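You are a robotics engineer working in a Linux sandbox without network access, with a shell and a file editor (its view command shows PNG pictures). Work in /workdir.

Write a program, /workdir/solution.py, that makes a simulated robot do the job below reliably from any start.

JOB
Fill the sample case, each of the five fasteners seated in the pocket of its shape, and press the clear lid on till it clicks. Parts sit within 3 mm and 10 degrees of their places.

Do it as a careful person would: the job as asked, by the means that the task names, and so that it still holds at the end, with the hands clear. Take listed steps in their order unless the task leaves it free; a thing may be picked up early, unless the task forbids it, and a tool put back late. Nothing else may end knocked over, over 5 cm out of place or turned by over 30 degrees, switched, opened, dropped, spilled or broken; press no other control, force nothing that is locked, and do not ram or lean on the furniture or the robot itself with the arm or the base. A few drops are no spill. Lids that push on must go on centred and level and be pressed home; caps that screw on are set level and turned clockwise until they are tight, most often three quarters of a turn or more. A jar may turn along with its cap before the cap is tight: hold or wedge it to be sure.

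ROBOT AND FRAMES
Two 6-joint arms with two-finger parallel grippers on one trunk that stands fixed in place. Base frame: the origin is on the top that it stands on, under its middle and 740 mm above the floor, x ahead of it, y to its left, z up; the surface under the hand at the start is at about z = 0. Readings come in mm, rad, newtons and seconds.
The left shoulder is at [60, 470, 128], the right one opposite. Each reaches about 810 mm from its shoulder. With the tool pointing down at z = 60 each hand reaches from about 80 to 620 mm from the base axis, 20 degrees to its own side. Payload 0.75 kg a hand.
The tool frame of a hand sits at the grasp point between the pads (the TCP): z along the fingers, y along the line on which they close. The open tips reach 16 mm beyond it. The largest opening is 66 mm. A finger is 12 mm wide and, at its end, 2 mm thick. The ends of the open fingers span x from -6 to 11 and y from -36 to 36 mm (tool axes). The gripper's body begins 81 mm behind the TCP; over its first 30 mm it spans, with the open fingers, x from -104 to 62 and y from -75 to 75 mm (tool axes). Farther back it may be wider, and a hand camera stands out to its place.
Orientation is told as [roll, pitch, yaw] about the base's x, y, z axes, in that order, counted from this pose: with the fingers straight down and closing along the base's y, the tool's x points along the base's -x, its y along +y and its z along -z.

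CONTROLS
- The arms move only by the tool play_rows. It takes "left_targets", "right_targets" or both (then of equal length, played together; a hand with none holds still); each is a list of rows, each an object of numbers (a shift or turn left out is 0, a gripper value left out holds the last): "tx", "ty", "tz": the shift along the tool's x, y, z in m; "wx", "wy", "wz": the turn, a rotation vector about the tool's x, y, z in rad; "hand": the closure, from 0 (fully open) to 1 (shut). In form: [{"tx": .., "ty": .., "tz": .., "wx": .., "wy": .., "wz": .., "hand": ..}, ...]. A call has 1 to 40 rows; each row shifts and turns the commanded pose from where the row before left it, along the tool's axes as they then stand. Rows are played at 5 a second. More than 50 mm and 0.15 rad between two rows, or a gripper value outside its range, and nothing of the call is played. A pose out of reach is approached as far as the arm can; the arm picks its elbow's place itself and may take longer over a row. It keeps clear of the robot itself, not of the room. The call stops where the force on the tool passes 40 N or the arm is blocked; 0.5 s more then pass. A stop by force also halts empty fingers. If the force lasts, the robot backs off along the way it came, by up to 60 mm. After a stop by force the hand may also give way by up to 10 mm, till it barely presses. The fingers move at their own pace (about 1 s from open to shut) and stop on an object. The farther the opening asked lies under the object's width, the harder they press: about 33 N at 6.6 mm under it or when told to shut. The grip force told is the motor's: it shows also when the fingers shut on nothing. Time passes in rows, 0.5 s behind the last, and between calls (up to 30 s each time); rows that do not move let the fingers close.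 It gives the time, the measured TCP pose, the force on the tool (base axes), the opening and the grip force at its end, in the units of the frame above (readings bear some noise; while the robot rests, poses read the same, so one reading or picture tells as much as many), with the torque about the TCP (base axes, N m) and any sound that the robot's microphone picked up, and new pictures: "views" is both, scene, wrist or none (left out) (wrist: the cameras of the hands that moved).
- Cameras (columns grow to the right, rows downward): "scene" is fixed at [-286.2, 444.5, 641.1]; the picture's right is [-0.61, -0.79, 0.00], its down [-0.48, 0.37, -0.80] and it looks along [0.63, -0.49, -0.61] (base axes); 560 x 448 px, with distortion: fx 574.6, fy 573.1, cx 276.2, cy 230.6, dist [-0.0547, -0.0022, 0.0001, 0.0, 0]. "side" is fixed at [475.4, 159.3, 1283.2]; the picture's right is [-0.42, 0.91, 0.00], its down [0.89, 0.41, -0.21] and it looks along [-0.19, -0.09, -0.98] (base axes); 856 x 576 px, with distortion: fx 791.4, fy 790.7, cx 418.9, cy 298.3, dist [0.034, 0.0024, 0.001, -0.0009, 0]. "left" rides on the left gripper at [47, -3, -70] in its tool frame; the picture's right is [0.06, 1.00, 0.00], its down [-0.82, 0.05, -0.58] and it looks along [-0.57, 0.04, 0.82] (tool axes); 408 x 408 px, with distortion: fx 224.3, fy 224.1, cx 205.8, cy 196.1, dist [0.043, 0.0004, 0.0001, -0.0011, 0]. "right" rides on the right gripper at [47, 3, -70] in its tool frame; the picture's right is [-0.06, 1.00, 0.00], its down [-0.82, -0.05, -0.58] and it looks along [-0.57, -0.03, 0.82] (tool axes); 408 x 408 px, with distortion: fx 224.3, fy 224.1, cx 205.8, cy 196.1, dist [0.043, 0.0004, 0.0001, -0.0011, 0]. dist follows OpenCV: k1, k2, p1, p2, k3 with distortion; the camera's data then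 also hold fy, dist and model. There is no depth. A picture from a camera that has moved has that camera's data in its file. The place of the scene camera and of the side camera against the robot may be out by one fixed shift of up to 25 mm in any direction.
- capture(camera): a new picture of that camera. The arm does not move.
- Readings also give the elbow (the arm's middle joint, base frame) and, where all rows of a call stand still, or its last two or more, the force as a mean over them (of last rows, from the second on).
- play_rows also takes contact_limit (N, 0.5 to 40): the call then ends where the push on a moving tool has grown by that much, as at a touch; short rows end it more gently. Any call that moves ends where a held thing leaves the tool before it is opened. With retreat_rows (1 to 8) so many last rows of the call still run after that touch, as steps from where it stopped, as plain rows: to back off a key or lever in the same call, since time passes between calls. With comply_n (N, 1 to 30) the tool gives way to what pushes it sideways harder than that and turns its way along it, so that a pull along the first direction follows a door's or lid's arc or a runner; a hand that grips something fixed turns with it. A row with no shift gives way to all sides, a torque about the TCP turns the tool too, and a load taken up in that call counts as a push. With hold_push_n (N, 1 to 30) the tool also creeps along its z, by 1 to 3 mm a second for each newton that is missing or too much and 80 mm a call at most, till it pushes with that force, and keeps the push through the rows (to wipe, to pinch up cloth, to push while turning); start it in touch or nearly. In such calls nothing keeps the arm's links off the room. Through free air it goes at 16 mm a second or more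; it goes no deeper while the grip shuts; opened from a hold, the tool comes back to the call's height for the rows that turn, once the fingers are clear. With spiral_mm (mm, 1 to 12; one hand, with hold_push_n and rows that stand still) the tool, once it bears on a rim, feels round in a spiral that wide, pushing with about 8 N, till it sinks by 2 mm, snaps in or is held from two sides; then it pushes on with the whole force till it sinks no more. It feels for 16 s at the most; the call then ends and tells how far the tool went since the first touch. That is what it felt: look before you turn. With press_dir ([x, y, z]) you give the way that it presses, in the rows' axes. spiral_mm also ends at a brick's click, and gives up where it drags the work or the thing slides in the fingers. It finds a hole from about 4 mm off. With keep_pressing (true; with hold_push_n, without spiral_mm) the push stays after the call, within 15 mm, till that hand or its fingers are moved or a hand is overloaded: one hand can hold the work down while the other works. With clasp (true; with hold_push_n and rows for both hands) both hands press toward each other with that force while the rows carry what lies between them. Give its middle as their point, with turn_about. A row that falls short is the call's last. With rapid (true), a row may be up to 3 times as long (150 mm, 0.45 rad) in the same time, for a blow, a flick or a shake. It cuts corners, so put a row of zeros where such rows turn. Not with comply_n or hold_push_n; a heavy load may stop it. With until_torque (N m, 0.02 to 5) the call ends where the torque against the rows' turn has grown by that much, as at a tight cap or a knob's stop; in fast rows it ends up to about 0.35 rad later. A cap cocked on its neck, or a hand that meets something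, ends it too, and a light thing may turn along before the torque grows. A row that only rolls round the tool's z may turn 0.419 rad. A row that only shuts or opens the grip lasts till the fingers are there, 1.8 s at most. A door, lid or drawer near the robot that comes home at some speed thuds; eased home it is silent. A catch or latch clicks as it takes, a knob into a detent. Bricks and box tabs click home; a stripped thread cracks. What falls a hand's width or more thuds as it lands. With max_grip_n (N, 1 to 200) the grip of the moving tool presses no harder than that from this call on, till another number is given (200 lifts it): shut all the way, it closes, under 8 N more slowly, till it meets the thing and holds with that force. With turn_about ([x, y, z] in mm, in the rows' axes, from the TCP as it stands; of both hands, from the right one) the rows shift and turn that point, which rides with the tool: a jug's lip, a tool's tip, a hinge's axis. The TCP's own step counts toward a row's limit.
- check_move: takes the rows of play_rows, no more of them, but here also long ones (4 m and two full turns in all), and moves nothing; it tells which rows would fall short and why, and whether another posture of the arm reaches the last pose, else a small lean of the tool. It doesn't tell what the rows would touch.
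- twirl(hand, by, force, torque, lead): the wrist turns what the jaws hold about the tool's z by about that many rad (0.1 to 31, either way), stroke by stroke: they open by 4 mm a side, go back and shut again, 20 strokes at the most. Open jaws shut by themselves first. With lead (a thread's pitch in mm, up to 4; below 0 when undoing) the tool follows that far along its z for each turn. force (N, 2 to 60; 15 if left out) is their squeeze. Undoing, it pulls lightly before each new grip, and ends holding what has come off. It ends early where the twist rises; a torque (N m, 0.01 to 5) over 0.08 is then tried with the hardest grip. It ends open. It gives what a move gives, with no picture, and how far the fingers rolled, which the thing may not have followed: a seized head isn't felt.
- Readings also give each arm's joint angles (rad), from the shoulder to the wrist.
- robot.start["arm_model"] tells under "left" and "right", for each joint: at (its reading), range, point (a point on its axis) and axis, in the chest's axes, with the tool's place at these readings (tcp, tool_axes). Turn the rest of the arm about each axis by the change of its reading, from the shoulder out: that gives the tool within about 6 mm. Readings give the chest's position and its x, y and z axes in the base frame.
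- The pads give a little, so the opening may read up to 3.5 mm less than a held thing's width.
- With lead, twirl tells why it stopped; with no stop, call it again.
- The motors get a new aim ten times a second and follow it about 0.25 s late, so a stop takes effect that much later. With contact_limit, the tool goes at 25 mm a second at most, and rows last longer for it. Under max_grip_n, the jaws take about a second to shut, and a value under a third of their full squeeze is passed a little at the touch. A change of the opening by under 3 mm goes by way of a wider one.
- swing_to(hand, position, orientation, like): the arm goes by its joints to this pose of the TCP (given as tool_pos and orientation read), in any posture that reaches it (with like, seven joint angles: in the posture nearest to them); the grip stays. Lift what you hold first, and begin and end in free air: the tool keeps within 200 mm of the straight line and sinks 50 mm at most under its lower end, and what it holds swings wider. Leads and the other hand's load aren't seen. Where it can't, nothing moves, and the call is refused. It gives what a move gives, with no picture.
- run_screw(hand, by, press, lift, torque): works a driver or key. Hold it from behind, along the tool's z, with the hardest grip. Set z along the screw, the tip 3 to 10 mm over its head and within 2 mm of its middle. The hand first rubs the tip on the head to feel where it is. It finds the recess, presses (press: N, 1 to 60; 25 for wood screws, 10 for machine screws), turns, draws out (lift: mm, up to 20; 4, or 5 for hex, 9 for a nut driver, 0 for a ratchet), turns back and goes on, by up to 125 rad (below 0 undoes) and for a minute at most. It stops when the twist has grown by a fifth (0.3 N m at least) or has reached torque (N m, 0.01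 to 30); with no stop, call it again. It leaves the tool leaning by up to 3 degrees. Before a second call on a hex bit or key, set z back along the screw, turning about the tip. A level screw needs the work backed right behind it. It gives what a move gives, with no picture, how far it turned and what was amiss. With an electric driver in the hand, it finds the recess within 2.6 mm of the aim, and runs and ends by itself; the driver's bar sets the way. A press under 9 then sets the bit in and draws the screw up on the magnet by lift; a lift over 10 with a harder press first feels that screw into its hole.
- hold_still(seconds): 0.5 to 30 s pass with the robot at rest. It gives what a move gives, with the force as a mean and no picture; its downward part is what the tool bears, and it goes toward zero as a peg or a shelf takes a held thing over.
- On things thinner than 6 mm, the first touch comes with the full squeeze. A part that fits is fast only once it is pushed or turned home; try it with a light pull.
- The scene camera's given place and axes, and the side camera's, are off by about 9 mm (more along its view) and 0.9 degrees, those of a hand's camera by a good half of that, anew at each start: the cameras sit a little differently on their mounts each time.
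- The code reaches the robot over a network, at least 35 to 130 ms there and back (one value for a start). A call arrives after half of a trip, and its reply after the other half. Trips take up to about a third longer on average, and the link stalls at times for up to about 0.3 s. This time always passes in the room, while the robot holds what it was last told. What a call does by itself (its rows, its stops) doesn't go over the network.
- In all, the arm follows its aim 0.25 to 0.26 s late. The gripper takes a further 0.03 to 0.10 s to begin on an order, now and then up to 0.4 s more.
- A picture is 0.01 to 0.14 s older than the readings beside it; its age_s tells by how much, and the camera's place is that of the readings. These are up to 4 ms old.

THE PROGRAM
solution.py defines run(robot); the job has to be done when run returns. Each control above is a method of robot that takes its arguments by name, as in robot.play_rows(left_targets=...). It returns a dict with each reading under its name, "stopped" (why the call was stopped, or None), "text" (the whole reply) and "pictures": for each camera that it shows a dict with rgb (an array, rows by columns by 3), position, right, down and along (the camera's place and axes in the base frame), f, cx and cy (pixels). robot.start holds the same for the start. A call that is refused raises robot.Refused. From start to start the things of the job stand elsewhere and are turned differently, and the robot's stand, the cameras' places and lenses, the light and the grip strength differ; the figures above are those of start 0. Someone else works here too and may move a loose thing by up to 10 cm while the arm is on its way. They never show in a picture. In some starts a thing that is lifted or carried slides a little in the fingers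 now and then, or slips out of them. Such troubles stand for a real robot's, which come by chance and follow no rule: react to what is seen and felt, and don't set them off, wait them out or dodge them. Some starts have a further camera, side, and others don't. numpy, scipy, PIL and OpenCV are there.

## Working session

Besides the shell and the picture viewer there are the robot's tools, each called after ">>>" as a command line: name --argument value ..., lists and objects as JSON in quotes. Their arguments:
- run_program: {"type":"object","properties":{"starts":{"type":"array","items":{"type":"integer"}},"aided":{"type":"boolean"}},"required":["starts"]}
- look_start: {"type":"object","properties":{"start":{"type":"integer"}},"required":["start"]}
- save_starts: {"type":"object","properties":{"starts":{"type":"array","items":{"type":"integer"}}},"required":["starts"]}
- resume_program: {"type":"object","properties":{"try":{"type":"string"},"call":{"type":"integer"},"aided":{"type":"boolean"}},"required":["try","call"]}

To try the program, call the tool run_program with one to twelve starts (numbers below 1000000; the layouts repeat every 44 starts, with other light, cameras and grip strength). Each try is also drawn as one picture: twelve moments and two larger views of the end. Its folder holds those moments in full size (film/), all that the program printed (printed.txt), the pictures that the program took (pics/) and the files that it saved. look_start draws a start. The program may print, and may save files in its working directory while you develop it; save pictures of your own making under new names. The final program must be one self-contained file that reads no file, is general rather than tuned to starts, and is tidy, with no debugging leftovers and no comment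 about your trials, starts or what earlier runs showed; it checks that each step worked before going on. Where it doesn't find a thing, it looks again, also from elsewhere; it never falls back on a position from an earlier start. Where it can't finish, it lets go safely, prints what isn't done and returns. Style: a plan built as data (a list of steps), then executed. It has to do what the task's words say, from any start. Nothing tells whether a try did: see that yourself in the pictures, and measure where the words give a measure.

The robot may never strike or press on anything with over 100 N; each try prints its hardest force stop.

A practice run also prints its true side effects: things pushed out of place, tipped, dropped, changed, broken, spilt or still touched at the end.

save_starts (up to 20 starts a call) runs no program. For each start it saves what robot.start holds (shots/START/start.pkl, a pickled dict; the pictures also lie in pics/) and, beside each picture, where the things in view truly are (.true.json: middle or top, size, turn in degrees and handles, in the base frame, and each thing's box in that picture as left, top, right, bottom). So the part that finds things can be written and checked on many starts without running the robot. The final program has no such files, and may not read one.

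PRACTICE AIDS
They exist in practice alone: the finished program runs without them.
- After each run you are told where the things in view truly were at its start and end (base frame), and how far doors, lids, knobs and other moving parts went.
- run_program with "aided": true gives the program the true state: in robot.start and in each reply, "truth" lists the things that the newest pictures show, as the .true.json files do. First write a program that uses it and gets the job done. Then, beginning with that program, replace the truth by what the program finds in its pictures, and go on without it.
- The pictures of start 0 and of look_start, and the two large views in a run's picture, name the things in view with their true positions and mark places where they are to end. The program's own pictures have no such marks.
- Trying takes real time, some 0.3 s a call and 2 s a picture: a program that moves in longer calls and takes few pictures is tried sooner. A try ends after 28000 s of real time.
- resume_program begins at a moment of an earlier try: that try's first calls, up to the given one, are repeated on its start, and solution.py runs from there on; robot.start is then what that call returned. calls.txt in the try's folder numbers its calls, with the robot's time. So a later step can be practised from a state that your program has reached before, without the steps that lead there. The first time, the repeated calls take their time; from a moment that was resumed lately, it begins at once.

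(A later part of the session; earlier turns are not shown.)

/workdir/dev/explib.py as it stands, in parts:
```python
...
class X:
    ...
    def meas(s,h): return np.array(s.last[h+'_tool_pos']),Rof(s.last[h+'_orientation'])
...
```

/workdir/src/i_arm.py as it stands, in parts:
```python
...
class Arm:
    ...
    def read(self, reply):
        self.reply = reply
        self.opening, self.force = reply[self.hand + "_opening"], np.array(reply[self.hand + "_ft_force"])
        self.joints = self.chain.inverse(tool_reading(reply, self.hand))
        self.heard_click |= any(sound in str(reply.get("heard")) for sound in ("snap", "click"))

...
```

>>> run_program --starts '[136,137,138,139,140,141,142,143,144,145,146,147]'

```text
start 136: the program ran to its end; ended at 499 s after 398 calls; force stops 0; side effects: none; picture: runs/049_start136/film.png
truly, at the start (base frame, mm): sample case middle [199.0, 101.0, 11.0], turned -52.0 degrees; two-hole stopper middle [470.0, 77.0, 7.0], turned 169.0 degrees; ball stopper middle [495.0, 18.0, 11.0], turned -33.0 degrees; wheel stopper middle [282.0, 387.0, 7.0], turned 36.0 degrees; strap buckle middle [396.0, -11.0, 7.0], turned -172.0 degrees; cube stopper middle [297.0, 263.0, 11.0], turned 69.0 degrees; case lid middle [452.0, 234.0, 25.0], turned -90.0 degrees; scrap tray middle [335.0, -280.0, 13.0], turned -90.0 degrees; stock carton middle [655.0, 150.0, 50.0], turned -93.0 degrees
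truly, at the end (base frame, mm): sample case middle [199.0, 102.0, 11.0], turned -52.0 degrees; two-hole stopper middle [140.0, 135.0, 22.0], turned -52.0 degrees; ball stopper middle [177.0, 87.0, 26.0], turned 60.0 degrees; wheel stopper middle [217.0, 37.0, 22.0], turned -52.0 degrees; strap buckle middle [181.0, 167.0, 22.0], turned -52.0 degrees; cube stopper middle [257.0, 69.0, 26.0], turned -143.0 degrees; case lid middle [199.0, 102.0, 34.0], turned 128.0 degrees; dispenser foot middle [325.0, -480.0, 49.0], turned -90.0 degrees; scrap tray middle [335.0, -280.0, 13.0], turned -90.0 degrees; leaflet middle [604.0, -480.0, 133.0], turned -90.0 degrees; spool middle [305.0, -650.0, 29.0], turned -90.0 degrees; stock carton middle [645.0, 420.0, 60.0], turned -88.0 degrees; empty spool middle [415.0, -720.0, 29.0], turned -90.0 degrees; stock carton middle [655.0, 150.0, 50.0], turned -93.0 degrees
The case is filled and its lid has clicked home.

start 137: the program ran to its end; ended at 537 s after 450 calls; force stops 0; side effects: none; picture: runs/049_start137/film.png
truly, at the start (base frame, mm): sample case middle [226.0, 7.0, 11.0], turned -18.0 degrees; two-hole stopper middle [279.0, 237.0, 7.0], turned -112.0 degrees; ball stopper middle [327.0, 188.0, 11.0], turned -133.0 degrees; wheel stopper middle [164.0, 344.0, 7.0], turned 22.0 degrees; strap buckle middle [520.0, 16.0, 7.0], turned 22.0 degrees; cube stopper middle [386.0, 237.0, 11.0], turned -138.0 degrees; case lid middle [501.0, 167.0, 25.0], turned 89.0 degrees; stock carton middle [645.0, 420.0, 60.0], turned -88.0 degrees; stock carton middle [655.0, 150.0, 50.0], turned -93.0 degrees; scrap tray middle [335.0, -280.0, 13.0], turned -90.0 degrees
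truly, at the end (base frame, mm): sample case middle [227.0, 7.0, 11.0], turned -18.0 degrees; two-hole stopper middle [160.0, 2.0, 22.0], turned 161.0 degrees; ball stopper middle [219.0, -17.0, 26.0], turned -164.0 degrees; wheel stopper middle [278.0, -36.0, 22.0], turned -18.0 degrees; strap buckle middle [176.0, 52.0, 22.0], turned -18.0 degrees; cube stopper middle [293.0, 13.0, 26.0], turned -18.0 degrees; case lid middle [227.0, 7.0, 34.0], turned 162.0 degrees; dispenser foot middle [325.0, -480.0, 49.0], turned -90.0 degrees; scrap tray middle [335.0, -280.0, 13.0], turned -90.0 degrees; leaflet middle [604.0, -480.0, 133.0], turned -90.0 degrees; spool middle [305.0, -650.0, 29.0], turned -90.0 degrees; stock carton middle [645.0, 420.0, 60.0], turned -88.0 degrees; empty spool middle [415.0, -720.0, 29.0], turned -90.0 degrees; stock carton middle [655.0, 150.0, 50.0], turned -93.0 degrees
The case is filled and its lid has clicked home.

start 138: the program ran to its end; ended at 456 s after 392 calls; force stops 0; side effects: none; picture: runs/049_start138/film.png
truly, at the start (base frame, mm): sample case middle [229.0, 63.0, 11.0], turned 14.0 degrees; two-hole stopper middle [527.0, 58.0, 7.0], turned 126.0 degrees; ball stopper middle [540.0, -1.0, 11.0], turned -81.0 degrees; wheel stopper middle [308.0, 208.0, 7.0], turned 133.0 degrees; strap buckle middle [200.0, -90.0, 7.0], turned 165.0 degrees; cube stopper middle [214.0, 204.0, 11.0], turned -108.0 degrees; case lid middle [426.0, 334.0, 25.0], turned 8.0 degrees; scrap tray middle [335.0, -280.0, 13.0], turned -90.0 degrees; stock carton middle [655.0, 150.0, 50.0], turned -93.0 degrees
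truly, at the end (base frame, mm): sample case middle [229.0, 63.0, 11.0], turned 14.0 degrees; two-hole stopper middle [175.0, 23.0, 22.0], turned 14.0 degrees; ball stopper middle [235.0, 39.0, 26.0], turned -73.0 degrees; wheel stopper middle [295.0, 53.0, 22.0], turned 14.0 degrees; strap buckle middle [162.0, 74.0, 22.0], turned 14.0 degrees; cube stopper middle [282.0, 104.0, 26.0], turned 13.0 degrees; case lid middle [229.0, 63.0, 34.0], turned 14.0 degrees; dispenser foot middle [325.0, -480.0, 49.0], turned -90.0 degrees; scrap tray middle [335.0, -280.0, 13.0], turned -90.0 degrees; leaflet middle [604.0, -480.0, 133.0], turned -90.0 degrees; spool middle [305.0, -650.0, 29.0], turned -90.0 degrees; stock carton middle [645.0, 420.0, 60.0], turned -88.0 degrees; empty spool middle [415.0, -720.0, 29.0], turned -90.0 degrees; stock carton middle [655.0, 150.0, 50.0], turned -93.0 degrees
The case is filled and its lid has clicked home.

start 139: the program ran to its end; ended at 539 s after 449 calls; force stops 0; side effects: none; picture: runs/049_start139/film.png
truly, at the start (base frame, mm): sample case middle [275.0, 130.0, 11.0], turned -102.0 degrees; two-hole stopper middle [433.0, -80.0, 7.0], turned 77.0 degrees; ball stopper middle [265.0, -78.0, 11.0], turned 135.0 degrees; wheel stopper middle [390.0, 269.0, 7.0], turned -112.0 degrees; strap buckle middle [99.0, -57.0, 7.0], turned -7.0 degrees; cube stopper middle [147.0, 170.0, 11.0], turned 19.0 degrees; case lid middle [507.0, 177.0, 25.0], turned 90.0 degrees; scrap tray middle [335.0, -280.0, 13.0], turned -90.0 degrees; stock carton middle [655.0, 150.0, 50.0], turned -93.0 degrees
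truly, at the end (base frame, mm): sample case middle [274.0, 131.0, 11.0], turned -102.0 degrees; two-hole stopper middle [262.0, 197.0, 22.0], turned -102.0 degrees; ball stopper middle [250.0, 136.0, 26.0], turned -143.0 degrees; wheel stopper middle [236.0, 76.0, 22.0], turned -102.0 degrees; strap buckle middle [313.0, 186.0, 22.0], turned -102.0 degrees; cube stopper middle [286.0, 65.0, 26.0], turned 78.0 degrees; case lid middle [274.0, 131.0, 34.0], turned -102.0 degrees; dispenser foot middle [325.0, -480.0, 49.0], turned -90.0 degrees; scrap tray middle [335.0, -280.0, 13.0], turned -90.0 degrees; leaflet middle [604.0, -480.0, 133.0], turned -90.0 degrees; spool middle [305.0, -650.0, 29.0], turned -90.0 degrees; stock carton middle [645.0, 420.0, 60.0], turned -88.0 degrees; empty spool middle [415.0, -720.0, 29.0], turned -90.0 degrees; stock carton middle [655.0, 150.0, 50.0], turned -93.0 degrees
The case is filled and its lid has clicked home.

start 140: the program ran to its end; ended at 473 s after 403 calls; force stops 0; side effects: none; picture: runs/049_start140/film.png
truly, at the start (base frame, mm): sample case middle [242.0, 169.0, 11.0], turned -87.0 degrees; two-hole stopper middle [170.0, -97.0, 7.0], turned 148.0 degrees; ball stopper middle [108.0, 52.0, 11.0], turned -61.0 degrees; wheel stopper middle [134.0, 188.0, 7.0], turned 30.0 degrees; strap buckle middle [287.0, -114.0, 7.0], turned -64.0 degrees; cube stopper middle [365.0, 130.0, 11.0], turned -117.0 degrees; case lid middle [398.0, 319.0, 25.0], turned -77.0 degrees; stock carton middle [595.0, 420.0, 60.0], turned -88.0 degrees; scrap tray middle [285.0, -280.0, 13.0], turned -90.0 degrees; stock carton middle [605.0, 150.0, 50.0], turned -93.0 degrees
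truly, at the end (base frame, mm): sample case middle [244.0, 170.0, 11.0], turned -87.0 degrees; two-hole stopper middle [214.0, 230.0, 22.0], turned -87.0 degrees; ball stopper middle [217.0, 170.0, 26.0], turned -156.0 degrees; wheel stopper middle [221.0, 107.0, 22.0], turned -87.0 degrees; strap buckle middle [266.0, 233.0, 22.0], turned -87.0 degrees; cube stopper middle [273.0, 110.0, 26.0], turned -87.0 degrees; case lid middle [244.0, 170.0, 34.0], turned 93.0 degrees; leaflet middle [554.0, -480.0, 133.0], turned -90.0 degrees; dispenser foot middle [275.0, -480.0, 49.0], turned -90.0 degrees; stock carton middle [595.0, 420.0, 60.0], turned -88.0 degrees; scrap tray middle [285.0, -280.0, 13.0], turned -90.0 degrees; spool middle [255.0, -650.0, 29.0], turned -90.0 degrees; empty spool middle [365.0, -720.0, 29.0], turned -90.0 degrees; stock carton middle [605.0, 150.0, 50.0], turned -93.0 degrees
The case is filled and its lid has clicked home.

start 141: the program ran to its end; ended at 562 s after 463 calls; force stops 0; side effects: none; picture: runs/049_start141/film.png
truly, at the start (base frame, mm): sample case middle [108.0, 277.0, 11.0], turned -97.0 degrees; two-hole stopper middle [102.0, 36.0, 7.0], turned 91.0 degrees; ball stopper middle [240.0, 40.0, 11.0], turned 154.0 degrees; wheel stopper middle [315.0, 365.0, 7.0], turned 10.0 degrees; strap buckle middle [335.0, 202.0, 7.0], turned 100.0 degrees; cube stopper middle [248.0, 155.0, 11.0], turned 23.0 degrees; case lid middle [413.0, 40.0, 25.0], turned 110.0 degrees; leaflet middle [554.0, -430.0, 133.0], turned -90.0 degrees; dispenser foot middle [275.0, -430.0, 49.0], turned -90.0 degrees; spool middle [255.0, -600.0, 29.0], turned -90.0 degrees; empty spool middle [365.0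, -670.0, 29.0], turned -90.0 degrees; scrap tray middle [285.0, -230.0, 13.0], turned -90.0 degrees; stock carton middle [595.0, 470.0, 60.0], turned -88.0 degrees; stock carton middle [605.0, 200.0, 50.0], turned -93.0 degrees
truly, at the end (base frame, mm): sample case middle [50.0, 246.0, 11.0], turned -95.0 degrees; two-hole stopper middle [29.0, 311.0, 22.0], turned 85.0 degrees; ball stopper middle [24.0, 250.0, 26.0], turned -90.0 degrees; wheel stopper middle [19.0, 187.0, 22.0], turned -95.0 degrees; strap buckle middle [81.0, 306.0, 22.0], turned -94.0 degrees; cube stopper middle [70.0, 183.0, 26.0], turned 175.0 degrees; case lid middle [50.0, 246.0, 34.0], turned -95.0 degrees; leaflet middle [554.0, -430.0, 133.0], turned -90.0 degrees; dispenser foot middle [275.0, -430.0, 49.0], turned -90.0 degrees; stock carton middle [595.0, 470.0, 60.0], turned -88.0 degrees; spool middle [255.0, -600.0, 29.0], turned -90.0 degrees; scrap tray middle [285.0, -230.0, 13.0], turned -90.0 degrees; empty spool middle [365.0, -670.0, 29.0], turned -90.0 degrees; stock carton middle [605.0, 200.0, 50.0], turned -93.0 degrees
make room round the case: the case isn't where it was
The case is filled and its lid has clicked home.

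start 142: the program ran to its end; ended at 472 s after 413 calls; force stops 0; side effects: none; picture: runs/049_start142/film.png
truly, at the start (base frame, mm): sample case middle [241.0, 163.0, 11.0], turned -39.0 degrees; two-hole stopper middle [362.0, -18.0, 7.0], turned 94.0 degrees; ball stopper middle [298.0, -64.0, 11.0], turned 118.0 degrees; wheel stopper middle [331.0, 351.0, 7.0], turned -66.0 degrees; strap buckle middle [242.0, -9.0, 7.0], turned 64.0 degrees; cube stopper middle [393.0, 229.0, 11.0], turned -115.0 degrees; case lid middle [485.0, 51.0, 25.0], turned -83.0 degrees; scrap tray middle [335.0, -280.0, 13.0], turned -90.0 degrees; stock carton middle [655.0, 150.0, 50.0], turned -93.0 degrees; stock carton middle [645.0, 420.0, 60.0], turned -88.0 degrees
truly, at the end (base frame, mm): sample case middle [240.0, 163.0, 11.0], turned -39.0 degrees; two-hole stopper middle [176.0, 181.0, 22.0], turned -39.0 degrees; ball stopper middle [224.0, 141.0, 26.0], turned -170.0 degrees; wheel stopper middle [272.0, 104.0, 22.0], turned -39.0 degrees; strap buckle middle [208.0, 222.0, 22.0], turned -38.0 degrees; cube stopper middle [304.0, 145.0, 26.0], turned 51.0 degrees; case lid middle [240.0, 163.0, 34.0], turned 141.0 degrees; dispenser foot middle [325.0, -480.0, 49.0], turned -90.0 degrees; scrap tray middle [335.0, -280.0, 13.0], turned -90.0 degrees; leaflet middle [604.0, -480.0, 133.0], turned -90.0 degrees; spool middle [305.0, -650.0, 29.0], turned -90.0 degrees; stock carton middle [645.0, 420.0, 60.0], turned -88.0 degrees; empty spool middle [415.0, -720.0, 29.0], turned -90.0 degrees; stock carton middle [655.0, 150.0, 50.0], turned -93.0 degrees
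The case is filled and its lid has clicked home.

start 143: the program ran to its end; ended at 556 s after 454 calls; force stops 0; side effects: none; picture: runs/049_start143/film.png
truly, at the start (base frame, mm): sample case middle [117.0, 287.0, 11.0], turned -32.0 degrees; two-hole stopper middle [250.0, 69.0, 7.0], turned 174.0 degrees; ball stopper middle [263.0, 283.0, 11.0], turned 136.0 degrees; wheel stopper middle [439.0, 307.0, 7.0], turned -25.0 degrees; strap buckle middle [372.0, -144.0, 7.0], turned -102.0 degrees; cube stopper middle [242.0, 143.0, 11.0], turned 170.0 degrees; case lid middle [368.0, 127.0, 25.0], turned -94.0 degrees; dispenser foot middle [325.0, -480.0, 49.0], turned -90.0 degrees; leaflet middle [604.0, -480.0, 133.0], turned -90.0 degrees; spool middle [305.0, -650.0, 29.0], turned -90.0 degrees; scrap tray middle [335.0, -280.0, 13.0], turned -90.0 degrees; empty spool middle [415.0, -720.0, 29.0], turned -90.0 degrees; stock carton middle [645.0, 420.0, 60.0], turned -88.0 degrees
truly, at the end (base frame, mm): sample case middle [118.0, 252.0, 11.0], turned -32.0 degrees; two-hole stopper middle [52.0, 263.0, 22.0], turned 148.0 degrees; ball stopper middle [104.0, 231.0, 26.0], turned -82.0 degrees; wheel stopper middle [157.0, 198.0, 22.0], turned -32.0 degrees; strap buckle middle [78.0, 307.0, 22.0], turned 148.0 degrees; cube stopper middle [184.0, 242.0, 26.0], turned -32.0 degrees; case lid middle [118.0, 252.0, 34.0], turned 148.0 degrees; dispenser foot middle [325.0, -480.0, 49.0], turned -90.0 degrees; scrap tray middle [335.0, -280.0, 13.0], turned -90.0 degrees; leaflet middle [604.0, -480.0, 133.0], turned -90.0 degrees; spool middle [305.0, -650.0, 29.0], turned -90.0 degrees; stock carton middle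 [645.0, 420.0, 60.0], turned -88.0 degrees; empty spool middle [415.0, -720.0, 29.0], turned -90.0 degrees; stock carton middle [655.0, 150.0, 50.0], turned -93.0 degrees
The case is filled and its lid has clicked home.

start 144: the program ran to its end; ended at 530 s after 451 calls; force stops 0; side effects: none; picture: runs/049_start144/film.png
truly, at the start (base frame, mm): sample case middle [217.0, 92.0, 11.0], turned 178.0 degrees; two-hole stopper middle [280.0, -87.0, 7.0], turned 129.0 degrees; ball stopper middle [260.0, 249.0, 11.0], turned 57.0 degrees; wheel stopper middle [370.0, 337.0, 7.0], turned -176.0 degrees; strap buckle middle [502.0, -31.0, 7.0], turned 125.0 degrees; cube stopper middle [447.0, 362.0, 11.0], turned -127.0 degrees; case lid middle [496.0, 136.0, 25.0], turned -94.0 degrees; scrap tray middle [335.0, -280.0, 13.0], turned -90.0 degrees; stock carton middle [655.0, 150.0, 50.0], turned -93.0 degrees; stock carton middle [645.0, 420.0, 60.0], turned -88.0 degrees
truly, at the end (base frame, mm): sample case middle [217.0, 93.0, 11.0], turned 178.0 degrees; two-hole stopper middle [279.0, 117.0, 22.0], turned 178.0 degrees; ball stopper middle [216.0, 120.0, 26.0], turned -103.0 degrees; wheel stopper middle [156.0, 122.0, 22.0], turned 177.0 degrees; strap buckle middle [278.0, 64.0, 22.0], turned 178.0 degrees; cube stopper middle [154.0, 70.0, 26.0], turned 178.0 degrees; case lid middle [217.0, 93.0, 34.0], turned -2.0 degrees; dispenser foot middle [325.0, -480.0, 49.0], turned -90.0 degrees; scrap tray middle [335.0, -280.0, 13.0], turned -90.0 degrees; leaflet middle [604.0, -480.0, 133.0], turned -90.0 degrees; spool middle [305.0, -650.0, 29.0], turned -90.0 degrees; stock carton middle [645.0, 420.0,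 60.0], turned -88.0 degrees; empty spool middle [415.0, -720.0, 29.0], turned -90.0 degrees; stock carton middle [655.0, 150.0, 50.0], turned -93.0 degrees
seat the wheel: the case isn't where it was
The case is filled and its lid has clicked home.

start 145: the program ran to its end; ended at 509 s after 412 calls; force stops 0; side effects: none; picture: runs/049_start145/film.png
truly, at the start (base frame, mm): sample case middle [201.0, 193.0, 11.0], turned -179.0 degrees; two-hole stopper middle [245.0, 7.0, 7.0], turned -147.0 degrees; ball stopper middle [399.0, -47.0, 11.0], turned 44.0 degrees; wheel stopper middle [415.0, 263.0, 7.0], turned 92.0 degrees; strap buckle middle [97.0, 52.0, 7.0], turned 93.0 degrees; cube stopper middle [351.0, -32.0, 11.0], turned -104.0 degrees; case lid middle [443.0, 111.0, 25.0], turned 148.0 degrees; scrap tray middle [335.0, -280.0, 13.0], turned -90.0 degrees; stock carton middle [655.0, 150.0, 50.0], turned -93.0 degrees; stock carton middle [645.0, 420.0, 60.0], turned -88.0 degrees
truly, at the end (base frame, mm): sample case middle [203.0, 189.0, 11.0], turned 180.0 degrees; two-hole stopper middle [265.0, 215.0, 22.0], turned 180.0 degrees; ball stopper middle [203.0, 216.0, 26.0], turned -78.0 degrees; wheel stopper middle [141.0, 216.0, 22.0], turned -180.0 degrees; strap buckle middle [265.0, 163.0, 22.0], turned 0.0 degrees; cube stopper middle [141.0, 163.0, 26.0], turned 90.0 degrees; case lid middle [203.0, 189.0, 34.0], turned 180.0 degrees; dispenser foot middle [325.0, -480.0, 49.0], turned -90.0 degrees; scrap tray middle [335.0, -280.0, 13.0], turned -90.0 degrees; leaflet middle [604.0, -480.0, 133.0], turned -90.0 degrees; spool middle [305.0, -650.0, 29.0], turned -90.0 degrees; stock carton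 middle [645.0, 420.0, 60.0], turned -88.0 degrees; empty spool middle [415.0, -720.0, 29.0], turned -90.0 degrees; stock carton middle [655.0, 150.0, 50.0], turned -93.0 degrees
The case is filled and its lid has clicked home.

start 146: the program ran to its end; ended at 490 s after 412 calls; force stops 0; side effects: none; picture: runs/049_start146/film.png
truly, at the start (base frame, mm): sample case middle [254.0, 177.0, 11.0], turned -77.0 degrees; two-hole stopper middle [93.0, 11.0, 7.0], turned 129.0 degrees; ball stopper middle [197.0, -21.0, 11.0], turned 31.0 degrees; wheel stopper middle [335.0, 437.0, 7.0], turned -78.0 degrees; strap buckle middle [491.0, -79.0, 7.0], turned 8.0 degrees; cube stopper middle [530.0, 314.0, 11.0], turned -102.0 degrees; case lid middle [436.0, 221.0, 25.0], turned -97.0 degrees; scrap tray middle [335.0, -280.0, 13.0], turned -90.0 degrees; stock carton middle [655.0, 150.0, 50.0], turned -93.0 degrees; dispenser foot middle [325.0, -480.0, 49.0], turned -90.0 degrees
truly, at the end (base frame, mm): sample case middle [254.0, 177.0, 11.0], turned -77.0 degrees; two-hole stopper middle [214.0, 232.0, 22.0], turned 103.0 degrees; ball stopper middle [229.0, 172.0, 26.0], turned 108.0 degrees; wheel stopper middle [242.0, 111.0, 22.0], turned -77.0 degrees; strap buckle middle [265.0, 243.0, 22.0], turned -77.0 degrees; cube stopper middle [293.0, 122.0, 26.0], turned 101.0 degrees; case lid middle [254.0, 177.0, 34.0], turned 103.0 degrees; dispenser foot middle [325.0, -480.0, 49.0], turned -90.0 degrees; scrap tray middle [335.0, -280.0, 13.0], turned -90.0 degrees; leaflet middle [604.0, -480.0, 133.0], turned -90.0 degrees; spool middle [305.0, -650.0, 29.0], turned -90.0 degrees; stock carton middle [645.0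, 420.0, 60.0], turned -88.0 degrees; stock carton middle [655.0, 150.0, 50.0], turned -93.0 degrees
The case is filled and its lid has clicked home.

start 147: the program ran to its end; ended at 490 s after 413 calls; force stops 0; side effects: none; picture: runs/049_start147/film.png
truly, at the start (base frame, mm): sample case middle [204.0, 94.0, 11.0], turned -10.0 degrees; two-hole stopper middle [337.0, -125.0, 7.0], turned -155.0 degrees; ball stopper middle [431.0, 32.0, 11.0], turned -172.0 degrees; wheel stopper middle [189.0, 384.0, 7.0], turned -93.0 degrees; strap buckle middle [499.0, 59.0, 7.0], turned -62.0 degrees; cube stopper middle [319.0, 417.0, 11.0], turned 74.0 degrees; case lid middle [435.0, 256.0, 25.0], turned -72.0 degrees; scrap tray middle [335.0, -280.0, 13.0], turned -90.0 degrees; stock carton middle [645.0, 420.0, 60.0], turned -88.0 degrees; stock carton middle [655.0, 150.0, 50.0], turned -93.0 degrees
truly, at the end (base frame, mm): sample case middle [205.0, 87.0, 11.0], turned -8.0 degrees; two-hole stopper middle [140.0, 70.0, 22.0], turned 172.0 degrees; ball stopper middle [201.0, 63.0, 26.0], turned -126.0 degrees; wheel stopper middle [262.0, 53.0, 22.0], turned -8.0 degrees; strap buckle middle [147.0, 121.0, 22.0], turned 172.0 degrees; cube stopper middle [270.0, 104.0, 26.0], turned 171.0 degrees; case lid middle [205.0, 87.0, 34.0], turned 172.0 degrees; dispenser foot middle [325.0, -480.0, 49.0], turned -90.0 degrees; scrap tray middle [335.0, -280.0, 13.0], turned -90.0 degrees; leaflet middle [604.0, -480.0, 133.0], turned -90.0 degrees; spool middle [305.0, -650.0, 29.0], turned -90.0 degrees; stock carton middle [645.0, 420.0, 60.0], turned -88.0 degrees; empty spool middle [415.0, -720.0, 29.0], turned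 -90.0 degrees; stock carton middle [655.0, 150.0, 50.0], turned -93.0 degrees
The case is filled and its lid has clicked home.
```

View /workdir/runs/049_start141/film.png

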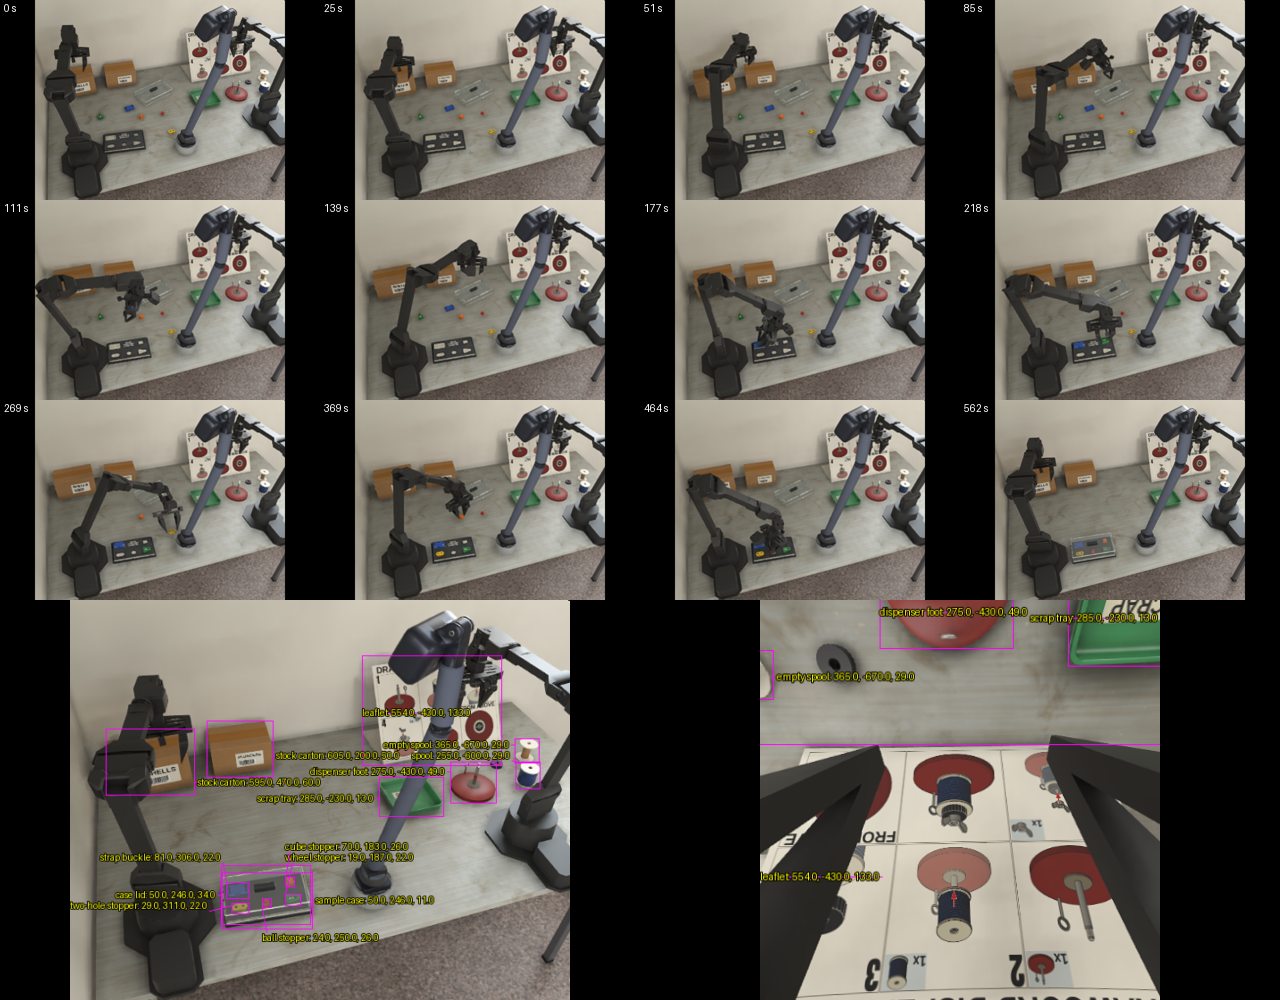

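```bash
cd /workdir; python - <<'EOF'
src=open('/tmp/meas.py').read()
tail=src[src.index('P=[('):]
import numpy as np
D={
136:[(199,102,11,-52),(140,135,22,-52),(177,87,26,60),(217,37,22,-52),(181,167,22,-52),(257,69,26,-143),(199,102,34,128)],
137:[(227,7,11,-18),(160,2,22,161),(219,-17,26,-164),(278,-36,22,-18),(176,52,22,-18),(293,13,26,-18),(227,7,34,162)],
138:[(229,63,11,14),(175,23,22,14),(235,39,26,-73),(295,53,22,14),(162,74,22,14),(282,104,26,13),(229,63,34,14)],
139:[(274,131,11,-102),(262,197,22,-102),(250,136,26,-143),(236,76,22,-102),(313,186,22,-102),(286,65,26,78),(274,131,34,-102)],
140:[(244,170,11,-87),(214,230,22,-87),(217,170,26,-156),(221,107,22,-87),(266,233,22,-87),(273,110,26,-87),(244,170,34,93)],
141:[(50,246,11,-95),(29,311,22,85),(24,250,26,-90),(19,187,22,-95),(81,306,22,-94),(70,183,26,175),(50,246,34,-95)],
142:[(240,163,11,-39),(176,181,22,-39),(224,141,26,-170),(272,104,22,-39),(208,222,22,-38),(304,145,26,51),(240,163,34,141)],
143:[(118,252,11,-32),(52,263,22,148),(104,231,26,-82),(157,198,22,-32),(78,307,22,148),(184,242,26,-32),(118,252,34,148)],
144:[(217,93,11,178),(279,117,22,178),(216,120,26,-103),(156,122,22,177),(278,64,22,178),(154,70,26,178),(217,93,34,-2)],
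145:[(203,189,11,180),(265,215,22,180),(203,216,26,-78),(141,216,22,-180),(265,163,22,0),(141,163,26,90),(203,189,34,180)],
146:[(254,177,11,-77),(214,232,22,103),(229,172,26,108),(242,111,22,-77),(265,243,22,-77),(293,122,26,101),(254,177,34,103)],
147:[(205,87,11,-8),(140,70,22,172),(201,63,26,-126),(262,53,22,-8),(147,121,22,172),(270,104,26,171),(205,87,34,172)]}
exec(tail)
EOF
ls runs/049_start141/pics | grep png | head -40 | tr '\n' ' '; sed -n 1,70p runs/049_start141/calls.txt | awk '{printf "%s:%s:%s ", $1,$2,substr($4,1,1)}'
```

```text
136 0.4mm/+0d 1.8mm/+0d 0.3mm/+0d 0.3mm/+0d 0.7mm/-1d 0.0mm/+0d
137 0.6mm/-1d 0.7mm/+0d 0.9mm/+0d 1.1mm/+0d 1.1mm/+0d 0.0mm/+0d
138 0.3mm/+0d 1.3mm/+0d 0.5mm/+0d 0.9mm/+0d 1.2mm/-1d 0.0mm/+0d
139 0.5mm/+0d 1.5mm/+0d 0.4mm/+0d 0.7mm/+0d 0.5mm/+0d 0.0mm/+0d
140 1.0mm/+0d 1.7mm/+0d 0.4mm/+0d 0.8mm/+0d 0.6mm/+0d 0.0mm/+0d
141 1.1mm/+0d 1.7mm/+0d 0.6mm/+0d 0.6mm/+1d 1.1mm/+0d 0.0mm/+0d
142 1.0mm/+0d 1.8mm/+0d 0.3mm/+0d 0.3mm/+1d 1.0mm/+0d 0.0mm/+0d
143 0.4mm/+0d 1.1mm/+0d 0.9mm/+0d 1.2mm/+0d 0.9mm/+0d 0.0mm/+0d
144 0.9mm/+0d 2.2mm/+0d 0.9mm/-1d 0.9mm/+0d 0.8mm/+0d 0.0mm/+0d
145 0.0mm/+0d 1.0mm/+0d 1.0mm/+0d 0.0mm/+0d 0.0mm/+0d 0.0mm/+0d
146 0.8mm/+0d 0.9mm/+0d 0.7mm/+0d 0.5mm/+0d 0.5mm/-2d 0.0mm/+0d
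147 0.1mm/+0d 1.8mm/+0d 0.9mm/+0d 0.4mm/+0d 0.1mm/-1d 0.0mm/+0d
000_left.png 000_right.png 000_scene.png 000_side.png 003_left.png 007_left.png 011_left.png 014_left.png 020_right.png 026_left.png 030_left.png 033_left.png 037_left.png 040_left.png 044_left.png 048_left.png 051_left.png 055_left.png 059_left.png 063_left.png 067_left.png 070_left.png 074_left.png 078_left.png 081_left.png 085_left.png 088_left.png 092_left.png 095_left.png 097_left.png 114_left.png 117_left.png 121_left.png 125_left.png 127_left.png 135_left.png 138_left.png 141_left.png 146_left.png 165_left.png 1:0.2:c 2:2.5:p 3:3.3:p 4:5.2:c 5:8.0:p 6:8.7:p 7:9.6:c 8:14.0:p 9:14.7:p 10:15.6:c 11:18.9:p 12:19.7:p 13:24.9:p 14:25.0:c 15:29.4:p 16:30.1:p 17:36.0:p 18:36.0:c 19:37.6:p 20:38.3:p 21:39.0:c 22:43.5:p 23:44.3:p 24:45.2:c 25:45.9:p 26:46.7:p 27:47.5:c 28:51.2:p 29:52.0:p 30:52.9:c 31:54.6:p 32:55.4:p 33:56.0:c 34:57.1:p 35:57.9:p 36:58.5:c 37:63.1:p 38:63.9:p 39:64.7:c 40:67.3:p 41:68.1:p 42:68.7:c 43:73.1:p 44:73.8:p 45:74.7:c 46:78.5:p 47:79.2:p 48:80.7:c 49:83.3:p 50:84.0:p 51:84.9:c 52:86.6:p 53:87.4:p 54:87.8:c 55:89.5:p 56:90.2:p 57:90.8:c 58:93.9:p 59:94.7:p 60:95.1:c 61:96.9:p 62:97.6:p 63:98.5:c 64:100.0:p 65:100.8:p 66:101.4:c 67:104.6:p 68:105.4:p 69:106.2:c 70:108.0:p 
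```

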